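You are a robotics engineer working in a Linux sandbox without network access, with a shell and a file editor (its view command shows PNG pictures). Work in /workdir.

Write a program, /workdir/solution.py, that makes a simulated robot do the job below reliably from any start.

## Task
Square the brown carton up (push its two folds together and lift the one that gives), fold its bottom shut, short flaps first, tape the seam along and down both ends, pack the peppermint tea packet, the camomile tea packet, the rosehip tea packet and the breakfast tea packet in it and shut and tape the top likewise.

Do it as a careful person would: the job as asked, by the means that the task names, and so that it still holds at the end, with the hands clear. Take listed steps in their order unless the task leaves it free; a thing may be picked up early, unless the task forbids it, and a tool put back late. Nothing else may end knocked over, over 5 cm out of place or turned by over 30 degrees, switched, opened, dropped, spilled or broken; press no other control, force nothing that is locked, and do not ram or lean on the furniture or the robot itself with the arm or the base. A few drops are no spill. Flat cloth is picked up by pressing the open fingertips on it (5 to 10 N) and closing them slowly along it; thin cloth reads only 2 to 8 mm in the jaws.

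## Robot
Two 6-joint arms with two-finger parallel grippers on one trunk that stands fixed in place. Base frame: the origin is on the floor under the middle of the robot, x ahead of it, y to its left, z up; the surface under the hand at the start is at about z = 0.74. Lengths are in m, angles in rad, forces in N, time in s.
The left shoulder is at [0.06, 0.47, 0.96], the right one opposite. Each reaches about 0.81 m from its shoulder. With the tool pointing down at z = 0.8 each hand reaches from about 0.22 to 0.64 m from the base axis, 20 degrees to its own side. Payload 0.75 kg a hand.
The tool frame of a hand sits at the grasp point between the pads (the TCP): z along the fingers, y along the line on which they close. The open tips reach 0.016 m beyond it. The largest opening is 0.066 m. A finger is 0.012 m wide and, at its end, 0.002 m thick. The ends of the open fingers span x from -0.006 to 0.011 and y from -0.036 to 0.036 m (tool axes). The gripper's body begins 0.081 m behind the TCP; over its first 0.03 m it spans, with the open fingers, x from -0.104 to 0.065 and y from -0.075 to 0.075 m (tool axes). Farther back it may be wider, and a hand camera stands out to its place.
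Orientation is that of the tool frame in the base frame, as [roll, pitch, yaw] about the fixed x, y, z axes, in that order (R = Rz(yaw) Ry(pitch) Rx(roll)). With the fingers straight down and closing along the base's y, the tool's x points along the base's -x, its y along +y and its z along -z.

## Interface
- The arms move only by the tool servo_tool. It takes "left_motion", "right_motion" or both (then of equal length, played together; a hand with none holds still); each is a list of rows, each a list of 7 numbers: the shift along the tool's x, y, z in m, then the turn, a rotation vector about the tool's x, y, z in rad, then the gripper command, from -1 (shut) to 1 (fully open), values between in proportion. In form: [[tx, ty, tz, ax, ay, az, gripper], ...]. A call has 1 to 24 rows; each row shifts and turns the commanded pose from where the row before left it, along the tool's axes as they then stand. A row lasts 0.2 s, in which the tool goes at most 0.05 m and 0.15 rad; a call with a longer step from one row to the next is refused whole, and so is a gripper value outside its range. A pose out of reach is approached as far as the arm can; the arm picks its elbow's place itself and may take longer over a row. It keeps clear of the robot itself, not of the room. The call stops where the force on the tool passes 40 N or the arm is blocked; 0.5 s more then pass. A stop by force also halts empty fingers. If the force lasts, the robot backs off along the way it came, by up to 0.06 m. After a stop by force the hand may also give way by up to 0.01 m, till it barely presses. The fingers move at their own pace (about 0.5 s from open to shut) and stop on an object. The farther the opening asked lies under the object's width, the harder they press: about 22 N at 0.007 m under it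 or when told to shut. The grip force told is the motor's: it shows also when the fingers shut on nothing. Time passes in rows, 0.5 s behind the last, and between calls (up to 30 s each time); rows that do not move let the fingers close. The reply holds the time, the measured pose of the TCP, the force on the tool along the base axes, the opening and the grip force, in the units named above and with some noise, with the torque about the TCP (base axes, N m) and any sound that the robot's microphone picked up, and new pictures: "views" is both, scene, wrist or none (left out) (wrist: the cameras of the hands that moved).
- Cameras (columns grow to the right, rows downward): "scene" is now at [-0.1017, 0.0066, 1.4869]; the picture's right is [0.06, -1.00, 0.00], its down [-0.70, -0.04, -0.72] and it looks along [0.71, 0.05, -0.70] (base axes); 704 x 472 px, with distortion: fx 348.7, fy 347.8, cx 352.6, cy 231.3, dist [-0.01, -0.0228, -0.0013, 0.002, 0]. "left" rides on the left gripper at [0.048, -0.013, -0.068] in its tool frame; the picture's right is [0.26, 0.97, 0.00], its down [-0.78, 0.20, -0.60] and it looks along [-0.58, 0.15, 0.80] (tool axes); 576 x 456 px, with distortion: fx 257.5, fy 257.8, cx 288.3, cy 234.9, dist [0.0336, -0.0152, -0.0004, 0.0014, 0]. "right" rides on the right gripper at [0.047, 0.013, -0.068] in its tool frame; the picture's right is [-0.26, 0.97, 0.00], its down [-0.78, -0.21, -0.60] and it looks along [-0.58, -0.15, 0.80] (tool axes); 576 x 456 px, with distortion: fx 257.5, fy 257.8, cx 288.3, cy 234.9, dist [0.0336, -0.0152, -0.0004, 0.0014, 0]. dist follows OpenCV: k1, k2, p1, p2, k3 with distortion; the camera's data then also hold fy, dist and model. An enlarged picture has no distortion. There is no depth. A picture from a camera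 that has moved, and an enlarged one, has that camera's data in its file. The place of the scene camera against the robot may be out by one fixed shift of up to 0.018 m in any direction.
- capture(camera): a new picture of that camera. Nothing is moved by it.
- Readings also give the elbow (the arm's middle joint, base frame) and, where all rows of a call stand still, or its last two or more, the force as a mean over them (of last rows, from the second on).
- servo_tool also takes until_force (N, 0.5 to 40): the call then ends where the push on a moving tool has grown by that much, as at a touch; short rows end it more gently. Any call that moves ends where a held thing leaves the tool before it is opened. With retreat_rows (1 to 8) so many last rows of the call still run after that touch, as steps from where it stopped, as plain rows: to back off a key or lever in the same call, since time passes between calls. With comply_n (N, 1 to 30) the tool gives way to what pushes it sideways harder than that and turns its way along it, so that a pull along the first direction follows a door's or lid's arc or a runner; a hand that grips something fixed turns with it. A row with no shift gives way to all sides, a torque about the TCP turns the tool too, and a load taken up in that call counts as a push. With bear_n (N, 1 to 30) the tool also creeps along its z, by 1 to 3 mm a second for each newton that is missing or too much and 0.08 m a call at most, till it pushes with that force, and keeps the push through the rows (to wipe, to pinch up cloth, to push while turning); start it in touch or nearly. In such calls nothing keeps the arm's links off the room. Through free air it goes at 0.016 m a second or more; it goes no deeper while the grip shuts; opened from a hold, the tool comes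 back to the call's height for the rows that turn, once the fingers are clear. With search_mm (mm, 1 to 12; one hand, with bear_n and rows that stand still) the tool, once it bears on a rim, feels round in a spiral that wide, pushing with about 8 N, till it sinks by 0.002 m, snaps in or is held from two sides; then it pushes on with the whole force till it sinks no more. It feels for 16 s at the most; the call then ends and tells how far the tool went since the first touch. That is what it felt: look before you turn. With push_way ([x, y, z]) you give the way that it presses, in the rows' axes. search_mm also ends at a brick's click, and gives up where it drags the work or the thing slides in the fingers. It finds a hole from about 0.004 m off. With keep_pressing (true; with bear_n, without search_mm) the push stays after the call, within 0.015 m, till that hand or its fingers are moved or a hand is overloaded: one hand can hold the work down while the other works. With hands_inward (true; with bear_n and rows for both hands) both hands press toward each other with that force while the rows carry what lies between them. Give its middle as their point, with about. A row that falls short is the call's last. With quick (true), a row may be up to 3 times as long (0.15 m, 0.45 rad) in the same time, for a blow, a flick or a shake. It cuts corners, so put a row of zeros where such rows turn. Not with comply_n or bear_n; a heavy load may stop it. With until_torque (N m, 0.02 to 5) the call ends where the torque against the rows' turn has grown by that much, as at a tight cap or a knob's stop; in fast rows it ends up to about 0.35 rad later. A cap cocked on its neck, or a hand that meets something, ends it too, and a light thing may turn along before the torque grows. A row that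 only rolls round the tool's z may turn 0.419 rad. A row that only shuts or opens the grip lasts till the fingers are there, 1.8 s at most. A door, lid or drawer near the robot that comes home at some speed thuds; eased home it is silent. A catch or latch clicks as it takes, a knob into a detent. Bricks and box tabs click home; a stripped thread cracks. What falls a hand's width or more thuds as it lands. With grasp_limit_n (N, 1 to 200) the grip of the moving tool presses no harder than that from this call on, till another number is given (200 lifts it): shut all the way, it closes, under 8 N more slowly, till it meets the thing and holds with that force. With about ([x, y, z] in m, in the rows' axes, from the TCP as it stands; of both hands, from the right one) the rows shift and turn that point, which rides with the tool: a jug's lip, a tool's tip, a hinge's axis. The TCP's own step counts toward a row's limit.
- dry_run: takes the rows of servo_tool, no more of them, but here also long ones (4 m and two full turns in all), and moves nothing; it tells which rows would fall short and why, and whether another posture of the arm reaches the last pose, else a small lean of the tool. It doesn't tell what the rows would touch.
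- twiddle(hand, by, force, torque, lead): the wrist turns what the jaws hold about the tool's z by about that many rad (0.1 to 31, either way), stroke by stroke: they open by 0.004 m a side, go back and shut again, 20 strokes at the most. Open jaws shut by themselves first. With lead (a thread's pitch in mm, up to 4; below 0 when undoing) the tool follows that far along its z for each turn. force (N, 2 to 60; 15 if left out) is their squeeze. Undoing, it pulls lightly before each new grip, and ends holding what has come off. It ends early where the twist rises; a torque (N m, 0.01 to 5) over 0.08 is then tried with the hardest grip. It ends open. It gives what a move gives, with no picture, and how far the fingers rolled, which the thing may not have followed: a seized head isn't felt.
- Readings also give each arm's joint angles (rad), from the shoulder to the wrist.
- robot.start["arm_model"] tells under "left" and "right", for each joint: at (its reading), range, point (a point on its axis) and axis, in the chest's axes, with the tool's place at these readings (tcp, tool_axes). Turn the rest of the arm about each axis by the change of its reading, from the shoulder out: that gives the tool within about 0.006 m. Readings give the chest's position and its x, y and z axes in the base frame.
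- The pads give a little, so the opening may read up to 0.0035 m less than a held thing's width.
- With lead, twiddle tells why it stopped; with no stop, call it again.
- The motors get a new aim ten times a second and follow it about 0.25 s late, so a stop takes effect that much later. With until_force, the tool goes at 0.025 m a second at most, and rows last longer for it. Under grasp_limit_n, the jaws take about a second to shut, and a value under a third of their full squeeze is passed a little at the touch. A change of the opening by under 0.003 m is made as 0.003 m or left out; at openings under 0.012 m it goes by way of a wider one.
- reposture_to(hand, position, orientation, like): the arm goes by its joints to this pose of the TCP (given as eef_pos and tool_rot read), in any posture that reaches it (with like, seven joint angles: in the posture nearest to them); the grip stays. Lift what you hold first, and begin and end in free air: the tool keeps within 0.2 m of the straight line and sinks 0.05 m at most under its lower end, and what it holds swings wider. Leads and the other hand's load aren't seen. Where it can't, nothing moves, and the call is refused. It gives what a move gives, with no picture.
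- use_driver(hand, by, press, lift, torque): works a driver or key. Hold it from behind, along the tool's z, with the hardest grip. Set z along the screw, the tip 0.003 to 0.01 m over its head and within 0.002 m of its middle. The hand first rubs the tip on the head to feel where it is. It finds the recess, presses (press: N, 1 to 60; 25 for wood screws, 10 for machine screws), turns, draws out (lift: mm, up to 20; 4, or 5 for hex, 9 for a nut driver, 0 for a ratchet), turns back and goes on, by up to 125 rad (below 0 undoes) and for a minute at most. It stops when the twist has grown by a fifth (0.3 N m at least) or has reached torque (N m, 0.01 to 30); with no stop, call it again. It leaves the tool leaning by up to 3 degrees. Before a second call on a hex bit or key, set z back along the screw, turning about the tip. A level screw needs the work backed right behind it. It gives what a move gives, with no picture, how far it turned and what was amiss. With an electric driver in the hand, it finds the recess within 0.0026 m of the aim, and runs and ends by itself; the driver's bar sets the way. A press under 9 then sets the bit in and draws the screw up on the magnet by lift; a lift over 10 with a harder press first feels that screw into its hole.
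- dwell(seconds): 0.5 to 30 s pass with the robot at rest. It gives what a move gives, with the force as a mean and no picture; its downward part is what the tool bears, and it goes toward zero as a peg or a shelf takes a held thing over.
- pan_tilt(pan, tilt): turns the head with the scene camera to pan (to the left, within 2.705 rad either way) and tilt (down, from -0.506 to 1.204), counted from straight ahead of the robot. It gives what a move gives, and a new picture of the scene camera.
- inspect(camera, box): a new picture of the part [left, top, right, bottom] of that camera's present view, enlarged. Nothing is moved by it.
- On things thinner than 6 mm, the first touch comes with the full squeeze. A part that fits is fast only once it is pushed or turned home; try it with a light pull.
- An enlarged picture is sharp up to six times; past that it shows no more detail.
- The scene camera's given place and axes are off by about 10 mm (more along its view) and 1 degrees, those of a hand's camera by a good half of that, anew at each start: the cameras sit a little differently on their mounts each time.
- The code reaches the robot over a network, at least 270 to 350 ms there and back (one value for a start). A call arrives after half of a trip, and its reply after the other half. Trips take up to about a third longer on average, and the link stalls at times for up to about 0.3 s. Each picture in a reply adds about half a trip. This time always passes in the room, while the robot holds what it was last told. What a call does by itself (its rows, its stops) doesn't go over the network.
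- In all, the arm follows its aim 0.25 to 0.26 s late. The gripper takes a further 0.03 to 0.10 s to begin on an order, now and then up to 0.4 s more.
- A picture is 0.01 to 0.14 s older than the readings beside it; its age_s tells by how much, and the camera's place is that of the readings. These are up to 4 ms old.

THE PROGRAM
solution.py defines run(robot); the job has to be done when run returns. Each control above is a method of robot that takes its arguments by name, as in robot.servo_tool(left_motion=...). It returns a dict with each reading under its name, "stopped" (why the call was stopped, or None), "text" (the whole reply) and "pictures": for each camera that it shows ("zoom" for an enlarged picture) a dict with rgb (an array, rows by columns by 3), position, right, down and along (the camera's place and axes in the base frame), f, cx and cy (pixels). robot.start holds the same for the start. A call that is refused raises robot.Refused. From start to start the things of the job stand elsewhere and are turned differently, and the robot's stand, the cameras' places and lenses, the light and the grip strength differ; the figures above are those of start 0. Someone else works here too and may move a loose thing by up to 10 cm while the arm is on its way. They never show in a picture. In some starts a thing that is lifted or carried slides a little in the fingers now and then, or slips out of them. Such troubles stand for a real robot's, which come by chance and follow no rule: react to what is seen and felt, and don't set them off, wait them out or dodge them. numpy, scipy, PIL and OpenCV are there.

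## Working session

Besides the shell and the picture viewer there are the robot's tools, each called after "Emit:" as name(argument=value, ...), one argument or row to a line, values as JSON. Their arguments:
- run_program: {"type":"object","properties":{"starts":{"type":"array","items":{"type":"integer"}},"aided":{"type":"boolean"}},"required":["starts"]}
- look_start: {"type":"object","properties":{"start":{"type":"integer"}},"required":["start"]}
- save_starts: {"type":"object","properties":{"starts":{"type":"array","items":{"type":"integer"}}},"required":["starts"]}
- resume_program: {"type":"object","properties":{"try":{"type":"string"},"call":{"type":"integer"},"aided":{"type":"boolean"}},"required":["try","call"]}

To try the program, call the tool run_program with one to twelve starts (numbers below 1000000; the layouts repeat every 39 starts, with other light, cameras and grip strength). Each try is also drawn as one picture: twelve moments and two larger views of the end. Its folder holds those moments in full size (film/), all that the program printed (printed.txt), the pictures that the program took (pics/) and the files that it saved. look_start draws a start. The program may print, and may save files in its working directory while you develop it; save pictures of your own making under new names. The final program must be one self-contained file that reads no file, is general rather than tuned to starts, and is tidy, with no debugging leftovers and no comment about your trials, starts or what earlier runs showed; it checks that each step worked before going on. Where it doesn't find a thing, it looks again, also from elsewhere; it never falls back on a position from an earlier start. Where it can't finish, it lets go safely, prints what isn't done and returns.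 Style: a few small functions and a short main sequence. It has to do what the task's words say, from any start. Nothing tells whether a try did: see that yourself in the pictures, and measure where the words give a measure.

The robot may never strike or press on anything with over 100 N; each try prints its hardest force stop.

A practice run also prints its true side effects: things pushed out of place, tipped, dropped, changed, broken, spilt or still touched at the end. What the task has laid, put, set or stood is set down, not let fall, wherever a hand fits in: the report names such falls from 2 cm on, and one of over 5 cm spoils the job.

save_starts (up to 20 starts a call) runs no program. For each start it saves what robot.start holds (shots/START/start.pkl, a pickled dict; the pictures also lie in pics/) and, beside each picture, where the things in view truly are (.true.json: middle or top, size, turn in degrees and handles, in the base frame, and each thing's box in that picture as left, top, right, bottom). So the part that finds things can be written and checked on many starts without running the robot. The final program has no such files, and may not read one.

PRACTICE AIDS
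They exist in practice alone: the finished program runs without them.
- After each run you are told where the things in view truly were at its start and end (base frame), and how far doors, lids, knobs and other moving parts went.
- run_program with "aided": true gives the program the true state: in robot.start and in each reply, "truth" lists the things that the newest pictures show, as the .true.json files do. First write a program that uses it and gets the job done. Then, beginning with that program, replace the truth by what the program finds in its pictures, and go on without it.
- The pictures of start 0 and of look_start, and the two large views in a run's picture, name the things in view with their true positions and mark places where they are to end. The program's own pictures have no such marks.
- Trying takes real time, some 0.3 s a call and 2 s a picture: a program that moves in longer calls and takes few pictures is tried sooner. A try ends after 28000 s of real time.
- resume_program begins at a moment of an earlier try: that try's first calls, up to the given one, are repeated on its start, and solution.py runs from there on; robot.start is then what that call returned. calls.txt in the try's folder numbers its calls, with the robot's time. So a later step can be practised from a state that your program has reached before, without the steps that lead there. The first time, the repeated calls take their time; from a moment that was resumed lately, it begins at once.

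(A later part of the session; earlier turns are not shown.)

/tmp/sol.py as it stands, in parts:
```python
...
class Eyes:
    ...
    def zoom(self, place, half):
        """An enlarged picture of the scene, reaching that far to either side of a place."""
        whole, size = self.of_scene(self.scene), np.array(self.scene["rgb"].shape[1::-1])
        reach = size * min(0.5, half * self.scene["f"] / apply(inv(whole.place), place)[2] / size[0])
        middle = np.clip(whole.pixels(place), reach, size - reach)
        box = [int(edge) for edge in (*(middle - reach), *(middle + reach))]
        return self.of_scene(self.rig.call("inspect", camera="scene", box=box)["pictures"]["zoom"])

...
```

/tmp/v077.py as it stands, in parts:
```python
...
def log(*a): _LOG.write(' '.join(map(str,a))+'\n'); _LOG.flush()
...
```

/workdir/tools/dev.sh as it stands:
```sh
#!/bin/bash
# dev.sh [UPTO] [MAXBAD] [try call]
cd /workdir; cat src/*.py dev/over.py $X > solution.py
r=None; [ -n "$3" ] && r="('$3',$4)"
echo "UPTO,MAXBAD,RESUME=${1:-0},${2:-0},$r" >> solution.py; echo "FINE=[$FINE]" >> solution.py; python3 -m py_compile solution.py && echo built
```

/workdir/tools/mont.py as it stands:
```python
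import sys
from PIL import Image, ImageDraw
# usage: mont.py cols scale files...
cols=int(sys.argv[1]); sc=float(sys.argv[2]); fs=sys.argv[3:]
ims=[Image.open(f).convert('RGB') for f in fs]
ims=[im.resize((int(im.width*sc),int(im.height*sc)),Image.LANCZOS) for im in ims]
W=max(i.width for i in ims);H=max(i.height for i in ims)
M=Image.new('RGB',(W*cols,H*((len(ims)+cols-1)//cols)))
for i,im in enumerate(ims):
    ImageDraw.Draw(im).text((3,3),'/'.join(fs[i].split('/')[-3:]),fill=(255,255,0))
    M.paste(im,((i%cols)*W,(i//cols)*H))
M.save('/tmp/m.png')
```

Emit:
run_program(
  starts=[158,159,160,161,162,163,164,165,166,167,168,169],
  aided=false,
)

```text
start 158: the program ran to its end; ended at 1143 s after 441 calls; force stops 0; side effects: none; picture: runs/080_start158/film.png
truly, at the start (base frame, m): brown carton middle [0.421, -0.198, 0.742], turned -80.0 degrees; peppermint tea packet middle [0.254, -0.031, 0.759], turned 102.0 degrees; brown carton inside top [0.379, -0.205, 0.818], turned -80.0 degrees; camomile tea packet middle [0.28, 0.093, 0.759], turned 19.0 degrees; rosehip tea packet middle [0.53, 0.082, 0.759], turned -9.0 degrees; breakfast tea packet middle [0.401, 0.08, 0.759], turned -21.0 degrees; brown carton left bottom flap middle [0.333, -0.178, 0.748], turned to 0.0 degrees (shut 90.0, open 0.0); brown carton front bottom flap middle [0.336, -0.213, 0.742], turned to 0.0 degrees (shut 90.0, open 0.0); brown carton left wall middle [0.414, -0.163, 0.748], turned to 2.0 degrees (shut 90.0, open 0.0); brown carton back bottom flap middle [0.363, -0.361, 0.751], turned to 0.0 degrees (shut 90.0, open 0.0); brown carton back wall middle [0.448, -0.345, 0.751], turned to 178.0 degrees (shut 90.0, open 0.0); brown carton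 left top flap middle [0.496, -0.148, 0.748], turned to 0.0 degrees (shut 90.0, open 0.0); brown carton front top flap middle [0.506, -0.182, 0.742], turned to 0.0 degrees (shut 90.0, open 0.0); brown carton back top flap middle [0.533, -0.33, 0.751], turned to 0.0 degrees (shut 90.0, open 0.0); leaflet middle [0.709, -0.203, 0.873], turned -93.0 degrees
truly, at the end (base frame, m): brown carton middle [0.423, -0.046, 0.79], turned -32.0 degrees; peppermint tea packet middle [0.445, -0.176, 0.766], turned 56.0 degrees; camomile tea packet middle [0.303, -0.086, 0.766], turned 62.0 degrees; rosehip tea packet middle [0.35, -0.112, 0.766], turned 60.0 degrees; breakfast tea packet middle [0.394, -0.14, 0.765], turned 60.0 degrees; red tape gun middle [0.54, -0.57, 0.769], turned 23.0 degrees
truly, parts that move: brown carton left bottom flap turns from 90 (shut) to 0 (open) degrees: 0 at the start, 0 to 102.8 on the way, 89.7 at the end; brown carton front bottom flap turns from 90 (shut) to 0 (open) degrees: 0 at the start, -1.5 to 90.6 on the way, 90 at the end; brown carton left wall turns from 90 (shut) to 0 (open) degrees: 2 at the start, 2 to 135 on the way, 87.5 at the end; brown carton back bottom flap turns from 90 (shut) to 0 (open) degrees: 0 at the start, -1.5 to 90.3 on the way, 90 at the end; brown carton back wall turns from 90 (shut) to 0 (open) degrees: 178 at the start, 45 to 178 on the way, 92.5 at the end; brown carton left top flap turns from 90 (shut) to 0 (open) degrees: 0 at the start, 0 to 94.6 on the way, 89.7 at the end; brown carton front top flap turns from 90 (shut) to 0 (open) degrees: 0 at the start, -0.8 to 90.4 on the way, 89.5 at the end; brown carton back top flap turns from 90 (shut) to 0 (open) degrees: 0 at the start, -0.1 to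 90.3 on the way, 90 at the end
The carton is packed and taped.

start 159: the program ran to its end; ended at 1934 s after 839 calls; force stops 0; side effects: none; picture: runs/080_start159/film.png
truly, at the start (base frame, m): brown carton middle [0.475, -0.07, 0.742], turned -90.0 degrees; peppermint tea packet middle [0.435, 0.124, 0.759], turned 3.0 degrees; brown carton inside top [0.433, -0.07, 0.818], turned -90.0 degrees; camomile tea packet middle [0.302, 0.191, 0.759], turned -92.0 degrees; rosehip tea packet middle [0.354, 0.315, 0.759], turned -22.0 degrees; breakfast tea packet middle [0.511, 0.242, 0.759], turned -30.0 degrees; brown carton left bottom flap middle [0.393, -0.035, 0.748], turned to 0.0 degrees (shut 90.0, open 0.0); brown carton front bottom flap middle [0.389, -0.07, 0.742], turned to 0.0 degrees (shut 90.0, open 0.0); brown carton back bottom flap middle [0.389, -0.22, 0.751], turned to 0.0 degrees (shut 90.0, open 0.0); brown carton left wall middle [0.475, -0.035, 0.748], turned to 2.0 degrees (shut 90.0, open 0.0); brown carton back wall middle [0.475, -0.22, 0.751], turned to 178.0 degrees (shut 90.0, open 0.0); brown carton left top flap middle [0.557, -0.035, 0.748], turned to 0.0 degrees (shut 90.0, open 0.0); brown carton front top flap middle [0.561, -0.07, 0.742], turned to 0.0 degrees (shut 90.0, open 0.0); brown carton back top flap middle [0.561, -0.22, 0.751], turned to 0.0 degrees (shut 90.0, open 0.0)
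truly, at the end (base frame, m): brown carton middle [0.428, -0.034, 0.864], turned 137.0 degrees; peppermint tea packet middle [0.441, 0.395, 0.759], turned -90.0 degrees; camomile tea packet middle [0.302, 0.191, 0.759], turned -92.0 degrees; rosehip tea packet middle [0.354, 0.315, 0.759], turned -22.0 degrees; breakfast tea packet middle [0.511, 0.242, 0.759], turned -30.0 degrees; red tape gun middle [0.54, -0.406, 0.767], turned 85.0 degrees; brown carton back bottom flap middle [0.342, -0.123, 0.936], turned to 52.0 degrees (shut 90.0, open 0.0); brown carton back wall middle [0.322, -0.145, 0.864], turned to 90.6 degrees (shut 90.0, open 0.0)
truly, parts that move: brown carton left bottom flap turns from 90 (shut) to 0 (open) degrees: 0 at the start, 0 to 104.9 on the way, 87.5 at the end; brown carton front bottom flap turns from 90 (shut) to 0 (open) degrees: 0 at the start, -1.5 to 90.7 on the way, 52.2 at the end; brown carton back bottom flap turns from 90 (shut) to 0 (open) degrees: 0 at the start, -1.5 to 90.3 on the way, 52 at the end; brown carton left wall turns from 90 (shut) to 0 (open) degrees: 2 at the start, 2 to 135 on the way, 89.4 at the end; brown carton back wall turns from 90 (shut) to 0 (open) degrees: 178 at the start, 45 to 178 on the way, 90.6 at the end; brown carton left top flap turns from 90 (shut) to 0 (open) degrees: 0 at the start, 0 to 6.1 on the way, 5.2 at the end; brown carton front top flap turns from 90 (shut) to 0 (open) degrees: 0 at the start, -1.1 to 2 on the way, 0.3 at the end; brown carton back top flap turns from 90 (shut) to 0 (open) degrees: 0 at the start, -0.2 to 2.7 on the way, 0.7 at the end
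begin strip: the right hand is not where it was sent
begin strip: the tape gun is nowhere to be seen
begin strip: the tape gun is nowhere to be seen
begin strip: the tape gun is nowhere to be seen
begin strip: the tape gun is nowhere to be seen
begin strip: the tape gun is nowhere to be seen
seal: the tape gun is nowhere to be seen
begin strip: the tape gun is nowhere to be seen
begin strip: the tape gun is nowhere to be seen
begin strip: the tape gun is nowhere to be seen
begin strip: the tape gun is nowhere to be seen
begin strip: the tape gun is nowhere to be seen
begin strip: the tape gun is nowhere to be seen
seal: the tape gun is nowhere to be seen
begin strip: the tape gun is nowhere to be seen
begin strip: the tape gun is nowhere to be seen
begin strip: the tape gun is nowhere to be seen
begin strip: the tape gun is nowhere to be seen
begin strip: the tape gun is nowhere to be seen
begin strip: the tape gun is nowhere to be seen
seal: the tape gun is nowhere to be seen
begin strip: the tape gun is nowhere to be seen
begin strip: the tape gun is nowhere to be seen
begin strip: the tape gun is nowhere to be seen
begin strip: the tape gun is nowhere to be seen
begin strip: the tape gun is nowhere to be seen
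begin strip: the tape gun is nowhere to be seen
seal: the tape gun is nowhere to be seen
begin strip: the tape gun is nowhere to be seen
begin strip: the tape gun is nowhere to be seen
begin strip: the tape gun is nowhere to be seen
begin strip: the tape gun is nowhere to be seen
begin strip: the tape gun is nowhere to be seen
begin strip: the tape gun is nowhere to be seen
seal: the tape gun is nowhere to be seen
begin strip: the tape gun is nowhere to be seen
begin strip: the tape gun is nowhere to be seen
begin strip: the tape gun is nowhere to be seen
begin strip: the tape gun is nowhere to be seen
begin strip: the tape gun is nowhere to be seen
begin strip: the tape gun is nowhere to be seen
seal: the tape gun is nowhere to be seen
Not done: shut and tape the bottom; pack the tea; shut and tape the top; put the tape gun back (the tape gun is nowhere to be seen).

start 160: the program ran to its end; ended at 1200 s after 466 calls; force stops 0; side effects: none; picture: runs/080_start160/film.png
truly, at the start (base frame, m): brown carton middle [0.34, -0.189, 0.742], turned -60.0 degrees; peppermint tea packet middle [0.284, 0.026, 0.759], turned -46.0 degrees; brown carton inside top [0.304, -0.21, 0.818], turned -60.0 degrees; camomile tea packet middle [0.431, 0.101, 0.759], turned -12.0 degrees; rosehip tea packet middle [0.433, -0.011, 0.759], turned 177.0 degrees; breakfast tea packet middle [0.605, 0.136, 0.759], turned -122.0 degrees; brown carton left top flap middle [0.394, -0.118, 0.748], turned to 0.0 degrees (shut 90.0, open 0.0); brown carton left wall middle [0.323, -0.159, 0.748], turned to 2.0 degrees (shut 90.0, open 0.0); brown carton left bottom flap middle [0.251, -0.2, 0.748], turned to 0.0 degrees (shut 90.0, open 0.0); brown carton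 front bottom flap middle [0.265, -0.232, 0.742], turned to 0.0 degrees (shut 90.0, open 0.0); brown carton front top flap middle [0.415, -0.146, 0.742], turned to 0.0 degrees (shut 90.0, open 0.0); brown carton back wall middle [0.415, -0.319, 0.751], turned to 178.0 degrees (shut 90.0, open 0.0); brown carton back bottom flap middle [0.34, -0.362, 0.751], turned to 0.0 degrees (shut 90.0, open 0.0); brown carton back top flap middle [0.49, -0.276, 0.751], turned to 0.0 degrees (shut 90.0, open 0.0)
truly, at the end (base frame, m): brown carton middle [0.415, -0.054, 0.79], turned -32.0 degrees; peppermint tea packet middle [0.437, -0.18, 0.766], turned 55.0 degrees; camomile tea packet middle [0.293, -0.094, 0.766], turned 61.0 degrees; rosehip tea packet middle [0.34, -0.118, 0.766], turned -120.0 degrees; breakfast tea packet middle [0.384, -0.148, 0.765], turned 56.0 degrees; red tape gun middle [0.394, -0.567, 0.769], turned -15.0 degrees
truly, parts that move: brown carton left top flap turns from 90 (shut) to 0 (open) degrees: 0 at the start, 0 to 90.9 on the way, 89.7 at the end; brown carton left wall turns from 90 (shut) to 0 (open) degrees: 2 at the start, 2 to 135 on the way, 87.5 at the end; brown carton left bottom flap turns from 90 (shut) to 0 (open) degrees: 0 at the start, 0 to 101.9 on the way, 89.7 at the end; brown carton front bottom flap turns from 90 (shut) to 0 (open) degrees: 0 at the start, -1.5 to 90.6 on the way, 90 at the end; brown carton front top flap turns from 90 (shut) to 0 (open) degrees: 0 at the start, -0.3 to 90.3 on the way, 89.7 at the end; brown carton back wall turns from 90 (shut) to 0 (open) degrees: 178 at the start, 45 to 178 on the way, 92.5 at the end; brown carton back bottom flap turns from 90 (shut) to 0 (open) degrees: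 0 at the start, -1.5 to 90.3 on the way, 90 at the end; brown carton back top flap turns from 90 (shut) to 0 (open) degrees: 0 at the start, 0 to 90.3 on the way, 90 at the end
The carton is packed and taped.

start 161: the program ran to its end; ended at 1174 s after 463 calls; force stops 0; side effects: none; picture: runs/080_start161/film.png
truly, at the start (base frame, m): brown carton middle [0.383, -0.083, 0.742], turned -3.0 degrees; peppermint tea packet middle [0.292, 0.18, 0.759], turned -120.0 degrees; brown carton inside top [0.381, -0.125, 0.818], turned -3.0 degrees; camomile tea packet middle [0.42, 0.395, 0.759], turned -38.0 degrees; rosehip tea packet middle [0.413, 0.156, 0.759], turned 14.0 degrees; breakfast tea packet middle [0.58, 0.198, 0.759], turned 91.0 degrees; brown carton left wall middle [0.348, -0.081, 0.748], turned to 2.0 degrees (shut 90.0, open 0.0); brown carton left top flap middle [0.352, 0.001, 0.748], turned to 0.0 degrees (shut 90.0, open 0.0); brown carton left bottom flap middle [0.344, -0.164, 0.748], turned to 0.0 degrees (shut 90.0, open 0.0); brown carton front top flap middle [0.387, 0.003, 0.742], turned to 0.0 degrees (shut 90.0, open 0.0); brown carton front bottom flap middle [0.379, -0.169, 0.742], turned to 0.0 degrees (shut 90.0, open 0.0); brown carton back wall middle [0.533, -0.09, 0.751], turned to 178.0 degrees (shut 90.0, open 0.0); brown carton back top flap middle [0.537, -0.004, 0.751], turned to 0.0 degrees (shut 90.0, open 0.0); brown carton back bottom flap middle [0.529, -0.176, 0.751], turned to 0.0 degrees (shut 90.0, open 0.0)
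truly, at the end (base frame, m): brown carton middle [0.419, -0.046, 0.79], turned -34.0 degrees; peppermint tea packet middle [0.438, -0.175, 0.766], turned 55.0 degrees; camomile tea packet middle [0.298, -0.08, 0.766], turned 59.0 degrees; rosehip tea packet middle [0.345, -0.107, 0.766], turned -123.0 degrees; breakfast tea packet middle [0.386, -0.141, 0.765], turned -124.0 degrees; red tape gun middle [0.405, -0.391, 0.769], turned 9.0 degrees
truly, parts that move: brown carton left wall turns from 90 (shut) to 0 (open) degrees: 2 at the start, 2 to 135 on the way, 87.5 at the end; brown carton left top flap turns from 90 (shut) to 0 (open) degrees: 0 at the start, 0 to 92.9 on the way, 89.7 at the end; brown carton left bottom flap turns from 90 (shut) to 0 (open) degrees: 0 at the start, 0 to 103.1 on the way, 89.7 at the end; brown carton front top flap turns from 90 (shut) to 0 (open) degrees: 0 at the start, -0.2 to 90.4 on the way, 89.5 at the end; brown carton front bottom flap turns from 90 (shut) to 0 (open) degrees: 0 at the start, -1.5 to 90.6 on the way, 90 at the end; brown carton back wall turns from 90 (shut) to 0 (open) degrees: 178 at the start, 45 to 178 on the way, 92.5 at the end; brown carton back top flap turns from 90 (shut) to 0 (open) degrees: 0 at the start, -0.1 to 90.3 on the way, 90 at the end; brown carton back bottom flap turns from 90 (shut) to 0 (open) degrees: 0 at the start, -1.5 to 90.3 on the way, 90 at the end
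The carton is packed and taped.

start 162: the program ran to its end; ended at 1080 s after 413 calls; force stops 0; side effects: none; picture: runs/080_start162/film.png
truly, at the start (base frame, m): brown carton middle [0.451, -0.03, 0.742], turned -117.0 degrees; peppermint tea packet middle [0.397, 0.256, 0.759], turned 53.0 degrees; brown carton inside top [0.414, -0.011, 0.818], turned -117.0 degrees; camomile tea packet middle [0.283, 0.264, 0.759], turned -81.0 degrees; rosehip tea packet middle [0.525, 0.163, 0.759], turned -175.0 degrees; breakfast tea packet middle [0.581, 0.259, 0.759], turned -42.0 degrees; brown carton back bottom flap middle [0.306, -0.124, 0.751], turned to 0.0 degrees (shut 90.0, open 0.0); brown carton front bottom flap middle [0.375, 0.009, 0.742], turned to 0.0 degrees (shut 90.0, open 0.0); brown carton left bottom flap middle [0.394, 0.039, 0.748], turned to 0.0 degrees (shut 90.0, open 0.0); brown carton back wall middle [0.383, -0.164, 0.751], turned to 178.0 degrees (shut 90.0, open 0.0); brown carton left wall middle [0.468, 0.001, 0.748], turned to 2.0 degrees (shut 90.0, open 0.0); brown carton back top flap middle [0.46, -0.203, 0.751], turned to 0.0 degrees (shut 90.0, open 0.0); brown carton front top flap middle [0.528, -0.07, 0.742], turned to 0.0 degrees (shut 90.0, open 0.0); brown carton left top flap middle [0.541, -0.037, 0.748], turned to 0.0 degrees (shut 90.0, open 0.0)
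truly, at the end (base frame, m): brown carton middle [0.421, -0.05, 0.79], turned -33.0 degrees; peppermint tea packet middle [0.438, -0.183, 0.766], turned -125.0 degrees; camomile tea packet middle [0.302, -0.084, 0.766], turned -119.0 degrees; rosehip tea packet middle [0.347, -0.113, 0.766], turned -121.0 degrees; breakfast tea packet middle [0.388, -0.149, 0.765], turned 56.0 degrees; red tape gun middle [0.494, -0.438, 0.769], turned 12.0 degrees
truly, parts that move: brown carton back bottom flap turns from 90 (shut) to 0 (open) degrees: 0 at the start, -1.5 to 90.3 on the way, 89.9 at the end; brown carton front bottom flap turns from 90 (shut) to 0 (open) degrees: 0 at the start, -1.5 to 90.6 on the way, 89.9 at the end; brown carton left bottom flap turns from 90 (shut) to 0 (open) degrees: 0 at the start, 0 to 102.1 on the way, 89.7 at the end; brown carton back wall turns from 90 (shut) to 0 (open) degrees: 178 at the start, 45 to 178 on the way, 92.5 at the end; brown carton left wall turns from 90 (shut) to 0 (open) degrees: 2 at the start, 2 to 135 on the way, 87.5 at the end; brown carton back top flap turns from 90 (shut) to 0 (open) degrees: 0 at the start, 0 to 90.3 on the way, 90 at the end; brown carton front top flap turns from 90 (shut) to 0 (open) degrees: 0 at the start, -0.9 to 90.3 on the way, 89.2 at the end; brown carton left top flap turns from 90 (shut) to 0 (open) degrees: 0 at the start, 0 to 91.7 on the way, 89.7 at the end
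The carton is packed and taped.

start 163: the program ran to its end; ended at 1137 s after 439 calls; force stops 0; side effects: none; picture: runs/080_start163/film.png
truly, at the start (base frame, m): peppermint tea packet middle [0.277, 0.155, 0.759], turned -97.0 degrees; brown carton inside top [0.317, -0.07, 0.818], turned -90.0 degrees; camomile tea packet middle [0.379, 0.192, 0.759], turned -53.0 degrees; rosehip tea packet middle [0.535, 0.066, 0.759], turned 137.0 degrees; breakfast tea packet middle [0.509, 0.224, 0.759], turned 157.0 degrees; brown carton front top flap middle [0.446, -0.07, 0.742], turned to 0.0 degrees (shut 90.0, open 0.0); brown carton back wall middle [0.358, -0.22, 0.751], turned to 178.0 degrees (shut 90.0, open 0.0); brown carton left wall middle [0.359, -0.035, 0.748], turned to 2.0 degrees (shut 90.0, open 0.0); brown carton left top flap middle [0.442, -0.035, 0.748], turned to 0.0 degrees (shut 90.0, open 0.0); brown carton back top flap middle [0.445, -0.22, 0.751], turned to 0.0 degrees (shut 90.0, open 0.0); brown carton front bottom flap middle [0.273, -0.069, 0.742], turned to 0.0 degrees (shut 90.0, open 0.0); brown carton left bottom flap middle [0.277, -0.034, 0.748], turned to 0.0 degrees (shut 90.0, open 0.0); brown carton back bottom flap middle [0.272, -0.219, 0.751], turned to 0.0 degrees (shut 90.0, open 0.0); leaflet middle [0.698, -0.055, 0.873], turned -91.0 degrees
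truly, at the end (base frame, m): brown carton middle [0.413, -0.054, 0.79], turned -35.0 degrees; peppermint tea packet middle [0.428, -0.183, 0.766], turned 52.0 degrees; camomile tea packet middle [0.293, -0.083, 0.766], turned 58.0 degrees; rosehip tea packet middle [0.332, -0.112, 0.766], turned -122.0 degrees; breakfast tea packet middle [0.378, -0.149, 0.765], turned 50.0 degrees; red tape gun middle [0.467, -0.516, 0.769], turned -1.0 degrees
truly, parts that move: brown carton front top flap turns from 90 (shut) to 0 (open) degrees: 0 at the start, -1.6 to 90.4 on the way, 90.2 at the end; brown carton back wall turns from 90 (shut) to 0 (open) degrees: 178 at the start, 45 to 178 on the way, 92.5 at the end; brown carton left wall turns from 90 (shut) to 0 (open) degrees: 2 at the start, 2 to 135 on the way, 87.5 at the end; brown carton left top flap turns from 90 (shut) to 0 (open) degrees: 0 at the start, 0 to 92.7 on the way, 89.9 at the end; brown carton back top flap turns from 90 (shut) to 0 (open) degrees: 0 at the start, -0.2 to 90.3 on the way, 90.1 at the end; brown carton front bottom flap turns from 90 (shut) to 0 (open) degrees: 0 at the start, -1.5 to 90.6 on the way, 90 at the end; brown carton left bottom flap turns from 90 (shut) to 0 (open) degrees: 0 at the start, 0 to 103.1 on the way, 89.7 at the end; brown carton back bottom flap turns from 90 (shut) to 0 (open) degrees: 0 at the start, -1.5 to 90.3 on the way, 90 at the end
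lay ready: the rosehip tea has been moved
The carton is packed and taped.

start 164: the program ran to its end; ended at 1122 s after 440 calls; force stops 0; side effects: none; picture: runs/080_start164/film.png
truly, at the start (base frame, m): brown carton middle [0.433, -0.201, 0.742], turned -74.0 degrees; peppermint tea packet middle [0.32, -0.035, 0.759], turned 169.0 degrees; brown carton inside top [0.392, -0.213, 0.818], turned -74.0 degrees; camomile tea packet middle [0.435, 0.112, 0.759], turned 86.0 degrees; rosehip tea packet middle [0.543, 0.008, 0.759], turned -93.0 degrees; breakfast tea packet middle [0.344, 0.092, 0.759], turned 68.0 degrees; brown carton left bottom flap middle [0.344, -0.19, 0.748], turned to 0.0 degrees (shut 90.0, open 0.0); brown carton left wall middle [0.423, -0.167, 0.748], turned to 2.0 degrees (shut 90.0, open 0.0); brown carton front bottom flap middle [0.35, -0.225, 0.742], turned to 0.0 degrees (shut 90.0, open 0.0); brown carton left top flap middle [0.502, -0.144, 0.748], turned to 0.0 degrees (shut 90.0, open 0.0); brown carton front top flap middle [0.515, -0.177, 0.742], turned to 0.0 degrees (shut 90.0, open 0.0); brown carton back bottom flap middle [0.391, -0.369, 0.751], turned to 0.0 degrees (shut 90.0, open 0.0); brown carton back wall middle [0.474, -0.345, 0.751], turned to 178.0 degrees (shut 90.0, open 0.0); brown carton back top flap middle [0.557, -0.321, 0.751], turned to 0.0 degrees (shut 90.0, open 0.0); leaflet middle [0.721, -0.218, 0.873], turned -83.0 degrees
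truly, at the end (base frame, m): brown carton middle [0.424, -0.051, 0.79], turned -34.0 degrees; peppermint tea packet middle [0.443, -0.18, 0.766], turned -125.0 degrees; camomile tea packet middle [0.304, -0.083, 0.766], turned 60.0 degrees; rosehip tea packet middle [0.351, -0.11, 0.766], turned -122.0 degrees; breakfast tea packet middle [0.39, -0.15, 0.765], turned 55.0 degrees; red tape gun middle [0.488, -0.637, 0.769], turned 13.0 degrees
truly, parts that move: brown carton left bottom flap turns from 90 (shut) to 0 (open) degrees: 0 at the start, 0 to 103.9 on the way, 89.7 at the end; brown carton left wall turns from 90 (shut) to 0 (open) degrees: 2 at the start, 2 to 135 on the way, 87.5 at the end; brown carton front bottom flap turns from 90 (shut) to 0 (open) degrees: 0 at the start, -1.5 to 90.7 on the way, 90 at the end; brown carton left top flap turns from 90 (shut) to 0 (open) degrees: 0 at the start, 0 to 90 on the way, 89.7 at the end; brown carton front top flap turns from 90 (shut) to 0 (open) degrees: 0 at the start, -0.6 to 90.3 on the way, 89.5 at the end; brown carton back bottom flap turns from 90 (shut) to 0 (open) degrees: 0 at the start, -0.9 to 90.3 on the way, 90 at the end; brown carton back wall turns from 90 (shut) to 0 (open) degrees: 178 at the start, 45 to 178 on the way, 92.5 at the end; brown carton back top flap turns from 90 (shut) to 0 (open) degrees: 0 at the start, 0 to 90.3 on the way, 89.9 at the end
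The carton is packed and taped.

start 165: the program ran to its end; ended at 1361 s after 530 calls; force stops 0; side effects: none; picture: runs/080_start165/film.png
truly, at the start (base frame, m): brown carton middle [0.331, -0.183, 0.742], turned -82.0 degrees; peppermint tea packet middle [0.372, 0.074, 0.759], turned 65.0 degrees; brown carton inside top [0.29, -0.189, 0.818], turned -82.0 degrees; camomile tea packet middle [0.338, 0.189, 0.759], turned -72.0 degrees; rosehip tea packet middle [0.528, -0.035, 0.759], turned -100.0 degrees; breakfast tea packet middle [0.521, 0.087, 0.759], turned -16.0 degrees; brown carton left wall middle [0.326, -0.148, 0.748], turned to 2.0 degrees (shut 90.0, open 0.0); brown carton left bottom flap middle [0.245, -0.16, 0.748], turned to 0.0 degrees (shut 90.0, open 0.0); brown carton left top flap middle [0.408, -0.136, 0.748], turned to 0.0 degrees (shut 90.0, open 0.0); brown carton front bottom flap middle [0.246, -0.196, 0.742], turned to 0.0 degrees (shut 90.0, open 0.0); brown carton front top flap middle [0.417, -0.17, 0.742], turned to 0.0 degrees (shut 90.0, open 0.0); brown carton back wall middle [0.353, -0.331, 0.751], turned to 178.0 degrees (shut 90.0, open 0.0); brown carton back bottom flap middle [0.268, -0.344, 0.751], turned to 0.0 degrees (shut 90.0, open 0.0); brown carton back top flap middle [0.439, -0.318, 0.751], turned to 0.0 degrees (shut 90.0, open 0.0); leaflet middle [0.694, -0.126, 0.873], turned -87.0 degrees
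truly, at the end (base frame, m): brown carton middle [0.416, -0.046, 0.79], turned -30.0 degrees; peppermint tea packet middle [0.442, -0.173, 0.766], turned -123.0 degrees; camomile tea packet middle [0.298, -0.087, 0.766], turned 63.0 degrees; rosehip tea packet middle [0.345, -0.112, 0.766], turned -120.0 degrees; breakfast tea packet middle [0.387, -0.142, 0.765], turned -121.0 degrees; red tape gun middle [0.399, -0.607, 0.769], turned -8.0 degrees
truly, parts that move: brown carton left wall turns from 90 (shut) to 0 (open) degrees: 2 at the start, 2 to 135 on the way, 87.4 at the end; brown carton left bottom flap turns from 90 (shut) to 0 (open) degrees: 0 at the start, 0 to 103.6 on the way, 89.7 at the end; brown carton left top flap turns from 90 (shut) to 0 (open) degrees: 0 at the start, 0 to 90 on the way, 89.7 at the end; brown carton front bottom flap turns from 90 (shut) to 0 (open) degrees: 0 at the start, -1.5 to 90.7 on the way, 90 at the end; brown carton front top flap turns from 90 (shut) to 0 (open) degrees: 0 at the start, -0.8 to 90.3 on the way, 89 at the end; brown carton back wall turns from 90 (shut) to 0 (open) degrees: 178 at the start, 45 to 178 on the way, 92.6 at the end; brown carton back bottom flap turns from 90 (shut) to 0 (open) degrees: 0 at the start, -1.5 to 90.3 on the way, 90 at the end; brown carton back top flap turns from 90 (shut) to 0 (open) degrees: 0 at the start, -0.3 to 90.3 on the way, 90 at the end
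lay ready: the peppermint tea has been moved
seal: the tape does not cover the seam and both ends
The carton is packed and taped.

start 166: the program ran to its end; ended at 1060 s after 397 calls; force stops 0; side effects: none; picture: runs/080_start166/film.png
truly, at the start (base frame, m): brown carton middle [0.448, -0.126, 0.742], turned -85.0 degrees; peppermint tea packet middle [0.431, 0.05, 0.759], turned 41.0 degrees; brown carton inside top [0.406, -0.13, 0.818], turned -85.0 degrees; camomile tea packet middle [0.434, 0.307, 0.759], turned -60.0 degrees; rosehip tea packet middle [0.615, 0.297, 0.759], turned 176.0 degrees; breakfast tea packet middle [0.552, 0.143, 0.759], turned -94.0 degrees; brown carton left bottom flap middle [0.362, -0.099, 0.748], turned to 0.0 degrees (shut 90.0, open 0.0); brown carton front bottom flap middle [0.362, -0.134, 0.742], turned to 0.0 degrees (shut 90.0, open 0.0); brown carton left wall middle [0.444, -0.091, 0.748], turned to 2.0 degrees (shut 90.0, open 0.0); brown carton back bottom flap middle [0.375, -0.283, 0.751], turned to 0.0 degrees (shut 90.0, open 0.0); brown carton back wall middle [0.461, -0.276, 0.751], turned to 178.0 degrees (shut 90.0, open 0.0); brown carton left top flap middle [0.527, -0.084, 0.748], turned to 0.0 degrees (shut 90.0, open 0.0); brown carton front top flap middle [0.534, -0.119, 0.742], turned to 0.0 degrees (shut 90.0, open 0.0); brown carton back top flap middle [0.547, -0.268, 0.751], turned to 0.0 degrees (shut 90.0, open 0.0)
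truly, at the end (base frame, m): brown carton middle [0.417, -0.053, 0.79], turned -33.0 degrees; peppermint tea packet middle [0.438, -0.181, 0.766], turned -125.0 degrees; camomile tea packet middle [0.297, -0.087, 0.766], turned -120.0 degrees; rosehip tea packet middle [0.344, -0.114, 0.766], turned -121.0 degrees; breakfast tea packet middle [0.387, -0.149, 0.765], turned 54.0 degrees
truly, parts that move: brown carton left bottom flap turns from 90 (shut) to 0 (open) degrees: 0 at the start, 0 to 103.3 on the way, 89.7 at the end; brown carton front bottom flap turns from 90 (shut) to 0 (open) degrees: 0 at the start, -1.5 to 90.7 on the way, 90 at the end; brown carton left wall turns from 90 (shut) to 0 (open) degrees: 2 at the start, 2 to 135 on the way, 87.5 at the end; brown carton back bottom flap turns from 90 (shut) to 0 (open) degrees: 0 at the start, -1.5 to 90.3 on the way, 90 at the end; brown carton back wall turns from 90 (shut) to 0 (open) degrees: 178 at the start, 45 to 178 on the way, 92.5 at the end; brown carton left top flap turns from 90 (shut) to 0 (open) degrees: 0 at the start, 0 to 91.4 on the way, 89.9 at the end; brown carton front top flap turns from 90 (shut) to 0 (open) degrees: 0 at the start, -1.4 to 90.3 on the way, 90.2 at the end; brown carton back top flap turns from 90 (shut) to 0 (open) degrees: 0 at the start, 0 to 90.3 on the way, 90.1 at the end
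The carton is packed and taped.

start 167: the program ran to its end; ended at 1156 s after 453 calls; force stops 0; side effects: none; picture: runs/080_start167/film.png
truly, at the start (base frame, m): brown carton middle [0.412, 0.011, 0.742], turned -108.0 degrees; peppermint tea packet middle [0.383, 0.338, 0.759], turned 164.0 degrees; brown carton inside top [0.372, 0.024, 0.818], turned -108.0 degrees; camomile tea packet middle [0.378, 0.232, 0.759], turned 153.0 degrees; rosehip tea packet middle [0.248, 0.301, 0.759], turned 78.0 degrees; breakfast tea packet middle [0.536, 0.201, 0.759], turned 42.0 degrees; brown carton front bottom flap middle [0.33, 0.038, 0.742], turned to 0.0 degrees (shut 90.0, open 0.0); brown carton left bottom flap middle [0.345, 0.07, 0.748], turned to 0.0 degrees (shut 90.0, open 0.0); brown carton back bottom flap middle [0.283, -0.104, 0.751], turned to 0.0 degrees (shut 90.0, open 0.0); brown carton left wall middle [0.423, 0.045, 0.748], turned to 2.0 degrees (shut 90.0, open 0.0); brown carton back wall middle [0.366, -0.131, 0.751], turned to 178.0 degrees (shut 90.0, open 0.0); brown carton left top flap middle [0.501, 0.019, 0.748], turned to 0.0 degrees (shut 90.0, open 0.0); brown carton front top flap middle [0.494, -0.016, 0.742], turned to 0.0 degrees (shut 90.0, open 0.0); brown carton back top flap middle [0.448, -0.158, 0.751], turned to 0.0 degrees (shut 90.0, open 0.0); leaflet middle [0.721, -0.006, 0.873], turned -97.0 degrees
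truly, at the end (base frame, m): brown carton middle [0.423, -0.048, 0.79], turned -34.0 degrees; peppermint tea packet middle [0.44, -0.177, 0.766], turned -126.0 degrees; camomile tea packet middle [0.299, -0.088, 0.766], turned -120.0 degrees; rosehip tea packet middle [0.348, -0.112, 0.766], turned 58.0 degrees; breakfast tea packet middle [0.39, -0.144, 0.765], turned -123.0 degrees; red tape gun middle [0.484, -0.416, 0.769], turned 21.0 degrees
truly, parts that move: brown carton front bottom flap turns from 90 (shut) to 0 (open) degrees: 0 at the start, -1.5 to 90.7 on the way, 89.9 at the end; brown carton left bottom flap turns from 90 (shut) to 0 (open) degrees: 0 at the start, 0 to 104.7 on the way, 89.7 at the end; brown carton back bottom flap turns from 90 (shut) to 0 (open) degrees: 0 at the start, -1.5 to 90.3 on the way, 89.9 at the end; brown carton left wall turns from 90 (shut) to 0 (open) degrees: 2 at the start, 2 to 135 on the way, 87.4 at the end; brown carton back wall turns from 90 (shut) to 0 (open) degrees: 178 at the start, 45 to 178 on the way, 92.6 at the end; brown carton left top flap turns from 90 (shut) to 0 (open) degrees: 0 at the start, 0 to 94.5 on the way, 89.7 at the end; brown carton front top flap turns from 90 (shut) to 0 (open) degrees: 0 at the start, -0.5 to 90.4 on the way, 89.8 at the end; brown carton back top flap turns from 90 (shut) to 0 (open) degrees: 0 at the start, -0.3 to 90.3 on the way, 89.9 at the end
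The carton is packed and taped.

start 168: the program ran to its end; ended at 1070 s after 419 calls; force stops 0; side effects: none; picture: runs/080_start168/film.png
truly, at the start (base frame, m): brown carton middle [0.466, -0.072, 0.742], turned -101.0 degrees; peppermint tea packet middle [0.457, 0.197, 0.759], turned 175.0 degrees; brown carton inside top [0.424, -0.064, 0.818], turned -101.0 degrees; camomile tea packet middle [0.383, 0.313, 0.759], turned -64.0 degrees; rosehip tea packet middle [0.56, 0.288, 0.759], turned 74.0 degrees; breakfast tea packet middle [0.573, 0.109, 0.759], turned 35.0 degrees; brown carton front bottom flap middle [0.381, -0.055, 0.742], turned to 0.0 degrees (shut 90.0, open 0.0); brown carton left bottom flap middle [0.392, -0.021, 0.748], turned to 0.0 degrees (shut 90.0, open 0.0); brown carton back bottom flap middle [0.351, -0.202, 0.751], turned to 0.0 degrees (shut 90.0, open 0.0); brown carton left wall middle [0.473, -0.038, 0.748], turned to 2.0 degrees (shut 90.0, open 0.0); brown carton back wall middle [0.436, -0.219, 0.751], turned to 178.0 degrees (shut 90.0, open 0.0); brown carton left top flap middle [0.553, -0.054, 0.748], turned to 0.0 degrees (shut 90.0, open 0.0); brown carton front top flap middle [0.55, -0.089, 0.742], turned to 0.0 degrees (shut 90.0, open 0.0); brown carton back top flap middle [0.521, -0.236, 0.751], turned to 0.0 degrees (shut 90.0, open 0.0)
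truly, at the end (base frame, m): brown carton middle [0.473, -0.054, 0.79], turned -34.0 degrees; peppermint tea packet middle [0.49, -0.182, 0.766], turned 53.0 degrees; camomile tea packet middle [0.352, -0.087, 0.766], turned -121.0 degrees; rosehip tea packet middle [0.398, -0.113, 0.766], turned 58.0 degrees; breakfast tea packet middle [0.439, -0.146, 0.765], turned -122.0 degrees; red tape gun middle [0.559, -0.456, 0.769], turned 10.0 degrees
truly, parts that move: brown carton front bottom flap turns from 90 (shut) to 0 (open) degrees: 0 at the start, -1.8 to 90.6 on the way, 90 at the end; brown carton left bottom flap turns from 90 (shut) to 0 (open) degrees: 0 at the start, 0 to 103.3 on the way, 89.7 at the end; brown carton back bottom flap turns from 90 (shut) to 0 (open) degrees: 0 at the start, -1.5 to 90.3 on the way, 90 at the end; brown carton left wall turns from 90 (shut) to 0 (open) degrees: 2 at the start, 2 to 135 on the way, 87.6 at the end; brown carton back wall turns from 90 (shut) to 0 (open) degrees: 178 at the start, 45 to 178 on the way, 92.4 at the end; brown carton left top flap turns from 90 (shut) to 0 (open) degrees: 0 at the start, 0 to 91.8 on the way, 89.7 at the end; brown carton front top flap turns from 90 (shut) to 0 (open) degrees: 0 at the start, -0.5 to 90.3 on the way, 90 at the end; brown carton back top flap turns from 90 (shut) to 0 (open) degrees: 0 at the start, -0.1 to 90.3 on the way, 89.9 at the end
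The carton is packed and taped.

start 169: the program ran to its end; ended at 1178 s after 460 calls; force stops 0; side effects: none; picture: runs/080_start169/film.png
truly, at the start (base frame, m): brown carton middle [0.403, -0.193, 0.742], turned -118.0 degrees; peppermint tea packet middle [0.236, -0.035, 0.759], turned -79.0 degrees; brown carton inside top [0.365, -0.173, 0.818], turned -118.0 degrees; camomile tea packet middle [0.303, 0.117, 0.759], turned -74.0 degrees; rosehip tea packet middle [0.432, 0.059, 0.759], turned -105.0 degrees; breakfast tea packet middle [0.572, 0.086, 0.759], turned -20.0 degrees; brown carton back top flap middle [0.409, -0.366, 0.751], turned to 0.0 degrees (shut 90.0, open 0.0); brown carton front top flap middle [0.479, -0.233, 0.742], turned to 0.0 degrees (shut 90.0, open 0.0); brown carton left top flap middle [0.492, -0.2, 0.748], turned to 0.0 degrees (shut 90.0, open 0.0); brown carton back wall middle [0.333, -0.325, 0.751], turned to 178.0 degrees (shut 90.0, open 0.0); brown carton left wall middle [0.419, -0.162, 0.748], turned to 2.0 degrees (shut 90.0, open 0.0); leaflet middle [0.717, -0.232, 0.873], turned -86.0 degrees; brown carton back bottom flap middle [0.256, -0.285, 0.751], turned to 0.0 degrees (shut 90.0, open 0.0); brown carton front bottom flap middle [0.326, -0.152, 0.742], turned to 0.0 degrees (shut 90.0, open 0.0); brown carton left bottom flap middle [0.346, -0.123, 0.748], turned to 0.0 degrees (shut 90.0, open 0.0); red tape gun middle [0.49, -0.6, 0.769], turned 7.0 degrees
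truly, at the end (base frame, m): brown carton middle [0.413, -0.051, 0.79], turned -34.0 degrees; peppermint tea packet middle [0.427, -0.187, 0.766], turned -126.0 degrees; camomile tea packet middle [0.291, -0.085, 0.766], turned -121.0 degrees; rosehip tea packet middle [0.335, -0.117, 0.766], turned -122.0 degrees; breakfast tea packet middle [0.376, -0.15, 0.765], turned -122.0 degrees; red tape gun middle [0.493, -0.602, 0.769], turned 6.0 degrees
truly, parts that move: brown carton back top flap turns from 90 (shut) to 0 (open) degrees: 0 at the start, 0 to 90.3 on the way, 89.9 at the end; brown carton front top flap turns from 90 (shut) to 0 (open) degrees: 0 at the start, -0.2 to 90.4 on the way, 90 at the end; brown carton left top flap turns from 90 (shut) to 0 (open) degrees: 0 at the start, 0 to 92.7 on the way, 89.7 at the end; brown carton back wall turns from 90 (shut) to 0 (open) degrees: 178 at the start, 45 to 178 on the way, 92.5 at the end; brown carton left wall turns from 90 (shut) to 0 (open) degrees: 2 at the start, 2 to 135 on the way, 87.5 at the end; brown carton back bottom flap turns from 90 (shut) to 0 (open) degrees: 0 at the start, -1.5 to 90.3 on the way, 90 at the end; brown carton front bottom flap turns from 90 (shut) to 0 (open) degrees: 0 at the start, -1.5 to 90.6 on the way, 90 at the end; brown carton left bottom flap turns from 90 (shut) to 0 (open) degrees: 0 at the start, 0 to 102.7 on the way, 89.7 at the end
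begin strip: a move was stopped: stopped in row 5 (right hand): the held thing left the tool; the commanded pose is now the measured one
The carton is packed and taped.
```

```bash
cd /workdir; d=runs/080_start159; sed -n 150,215p $d/calls.txt | cut -c1-170; ls $d/pics | sed -n 40,80p | tr '\n' ' '; cat tools/pic.py; grep -o '"name": "red tape gun"[^}]*' shots/3/pics/*.true.json | head -2 | cut -c1-300; grep -h "see gun" runs/0*_start{3,120}/log.txt | head -3
```

```text
150 406.6 s inspect
151 412.5 s servo_tool
152 418.1 s servo_tool
153 419.2 s servo_tool
154 424.9 s servo_tool
155 426.3 s servo_tool
156 427.7 s servo_tool
157 430.2 s servo_tool
158 435.2 s servo_tool
159 436.6 s servo_tool
160 438.1 s servo_tool
161 439.6 s servo_tool
162 441.0 s servo_tool
163 442.4 s servo_tool
164 443.9 s servo_tool
165 445.4 s servo_tool
166 446.8 s servo_tool
167 448.2 s servo_tool
168 449.7 s servo_tool
169 451.1 s servo_tool
170 452.6 s servo_tool
171 454.1 s servo_tool
172 455.5 s servo_tool
173 457.0 s servo_tool
174 458.4 s servo_tool
175 459.9 s servo_tool
176 461.3 s servo_tool
177 462.8 s servo_tool
178 464.2 s servo_tool
179 465.6 s servo_tool
180 467.1 s servo_tool
181 468.5 s servo_tool
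182 469.9 s servo_tool
183 471.4 s servo_tool
184 472.8 s servo_tool
185 474.5 s servo_tool
186 475.9 s servo_tool
187 477.5 s servo_tool
188 478.9 s servo_tool
189 480.4 s servo_tool
190 481.8 s servo_tool
191 483.2 s servo_tool
192 484.7 s servo_tool
193 486.1 s servo_tool
194 487.5 s servo_tool
195 488.8 s servo_tool
196 490.9 s servo_tool
197 495.9 s servo_tool
198 497.0 s reposture_to
199 498.5 s servo_tool
200 498.8 s inspect
201 500.8 s inspect
202 503.9 s pan_tilt
203 507.4 s pan_tilt
204 509.5 s pan_tilt
205 511.4 s pan_tilt
206 519.8 s servo_tool
207 520.2 s capture
208 523.6 s servo_tool
209 524.9 s servo_tool
210 526.1 s servo_tool
211 527.1 s reposture_to
212 528.2 s servo_tool
213 528.5 s inspect
214 530.6 s inspect
215 533.7 s pan_tilt
022_right.png 023_left.json 023_left.png 023_right.json 023_right.png 025_left.json 025_left.png 025_right.json 025_right.png 026_left.json 026_left.png 026_right.json 026_right.png 030_scene.json 030_scene.png 031_scene.json 031_scene.png 032_zoom.json 032_zoom.png 033_scene.json 033_scene.png 034_zoom.json 034_zoom.png 035_scene.json 035_scene.png 036_zoom.json 036_zoom.png 037_scene.json 037_scene.png 038_zoom.json 038_zoom.png 039_scene.json 039_scene.png 040_zoom.json 040_zoom.png 041_scene.json 041_scene.png 042_zoom.json 042_zoom.png 045_zoom.json 045_zoom.png #!/usr/bin/env python3
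# pic.py cols scale run_start:call ...  -> /tmp/m.png  (picture taken by that call)
import sys,glob,subprocess,re
out=[]
for a in sys.argv[3:]:
    r,c=a.split(':'); r='/workdir/runs/'+r.replace('_','_start'); L=[l for l in open(r+'/calls.txt') if re.match(r'\s*\d+',l)]
    kind='zoom' if 'inspect' in L[int(c)-1] else 'scene' if 'pan_tilt' in L[int(c)-1] else 'hand'
    key={'zoom':'inspect','scene':'pan_tilt','hand':'capture'}[kind]; later=sum(key in l for l in L[int(c):])
    F=sorted((f for f in glob.glob(r+'/pics/*.png') if (kind in f if kind!='hand' else 'left' in f or 'right' in f)),key=lambda f:int(f.split('/')[-1].split('_')[0]))
    out.append(F[-1-later])
print(*[f.split('/')[-1] for f in out]); subprocess.run(['python3','/workdir/tools/mont.py',*sys.argv[1:3],*out])
[23] see gun  527,-481,10  true 529,-481,10.0 
[132] see gun  526,-480,10  true 529,-481,10.0 
[194] see gun  532,-476,10  true 534,-476,11.0 
```

View /workdir/runs/080_start159/film.png

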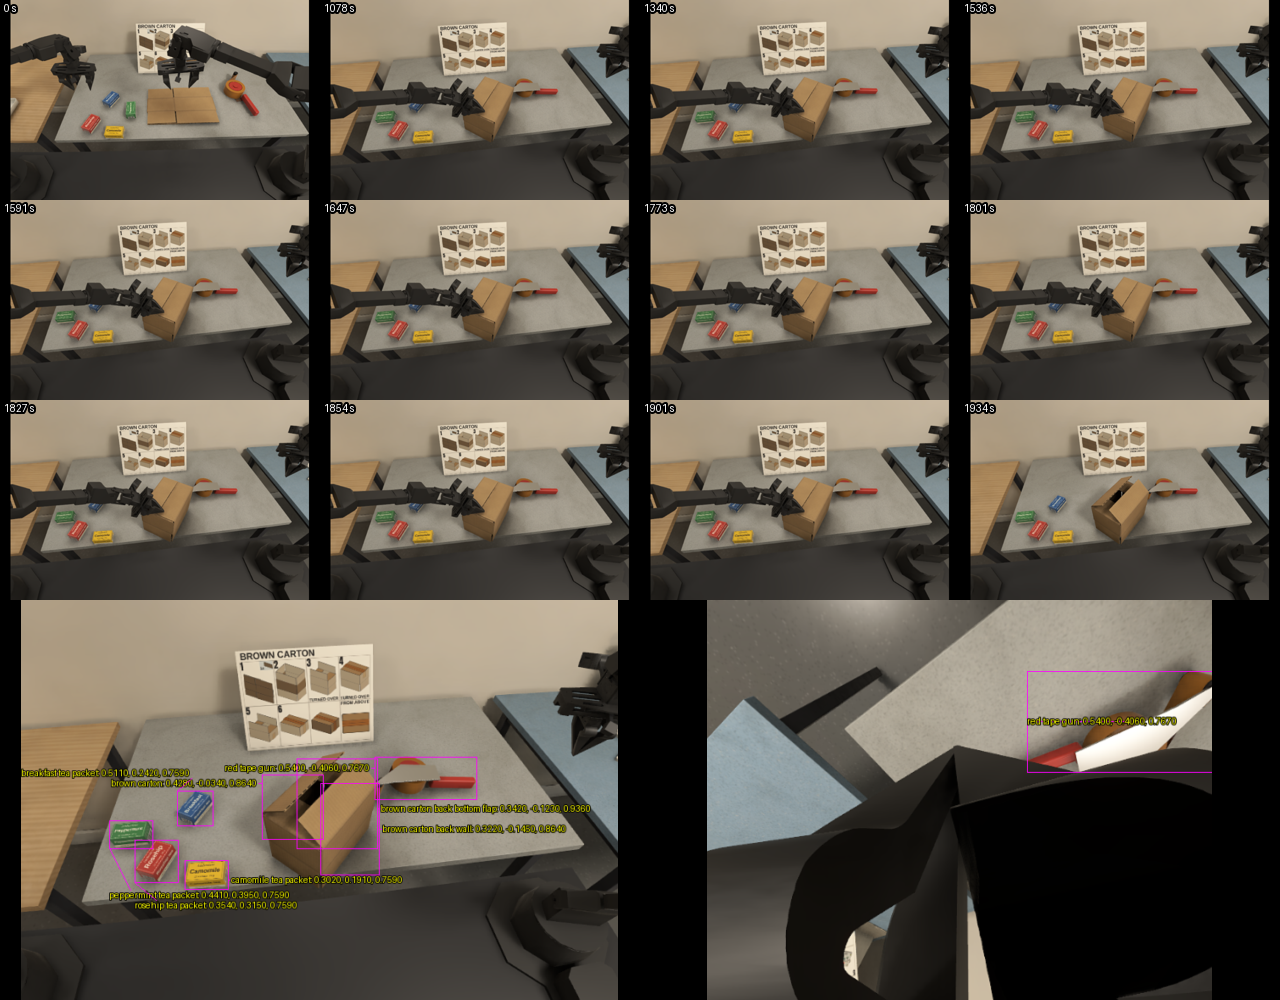

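```bash
cd /workdir && d=runs/080_start159; sed -n 128,159p $d/calls.txt | tr '\n' ';'; ls $d; python3 tools/pic.py 3 0.55 080_159:149 080_159:150 080_159:200 080_159:201 $(awk '$1>128 && $1<149 && /inspect/ {printf "080_159:%s ", $1}' $d/calls.txt | cut -d' ' -f1-2)
```

```text
128 353.9 s servo_tool;129 355.4 s servo_tool;130 358.5 s servo_tool;131 361.1 s servo_tool;132 366.8 s servo_tool;133 371.2 s servo_tool;134 372.3 s servo_tool;135 372.6 s inspect;136 375.6 s inspect;137 383.7 s servo_tool;138 386.3 s servo_tool;139 386.8 s inspect;140 388.8 s servo_tool;141 389.2 s inspect;142 391.0 s servo_tool;143 391.4 s inspect;144 392.8 s servo_tool;145 394.4 s servo_tool;146 396.3 s servo_tool;147 402.0 s servo_tool;148 405.4 s servo_tool;149 405.8 s inspect;150 406.6 s inspect;151 412.5 s servo_tool;152 418.1 s servo_tool;153 419.2 s servo_tool;154 424.9 s servo_tool;155 426.3 s servo_tool;156 427.7 s servo_tool;157 430.2 s servo_tool;158 435.2 s servo_tool;159 436.6 s servo_tool;calls.txt
film
film.png
pics
printed.txt
solution.py
180_zoom.png 181_zoom.png 235_zoom.png 236_zoom.png 165_zoom.png 166_zoom.png
```

View /tmp/m.png

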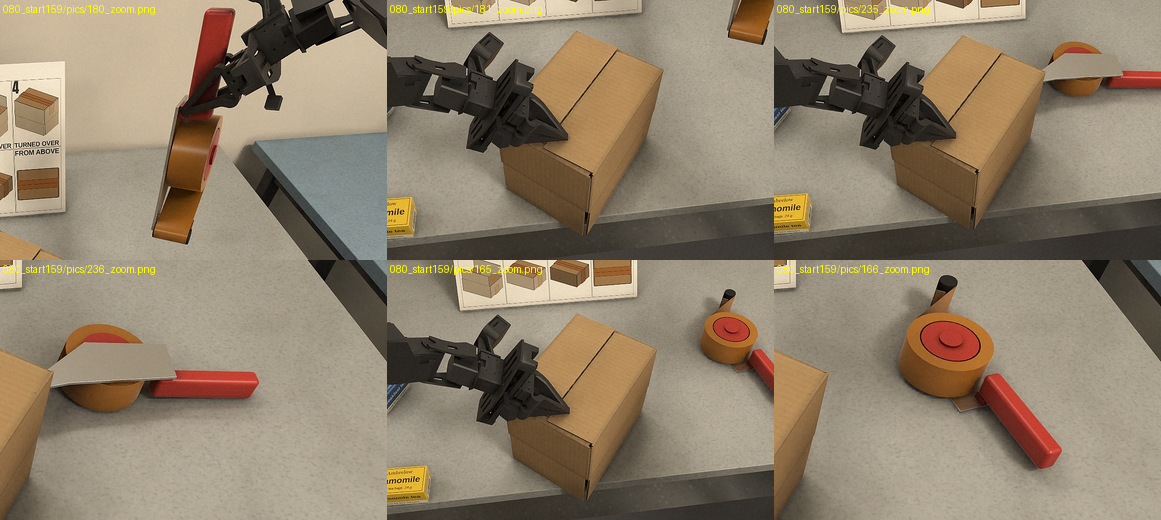

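```bash
cd /workdir && cat > dev/x2.py <<'E'
def begin_strip(*a,old=begin_strip):
    D['bs']=D.get('bs',0)+1
    if D['bs']>1: a[1].zoom(np.array([.45,-.3,.8]),.4); log('GUN',D['new'].get('red tape gun')); raise Done
    old(*a); raise Done
_run2=run
def run(robot):
    if robot.start['t']<5: return _run2(robot)
    log(robot.start['text']); log(robot.start.get('stopped'))
    r=robot.pan_tilt(pan=-.4,tilt=.7); log([t for t in r['truth'] if t['name'] in('red tape gun','brown carton')])
E
X=dev/x2.py tools/dev.sh 0 9
```

```text
built
```

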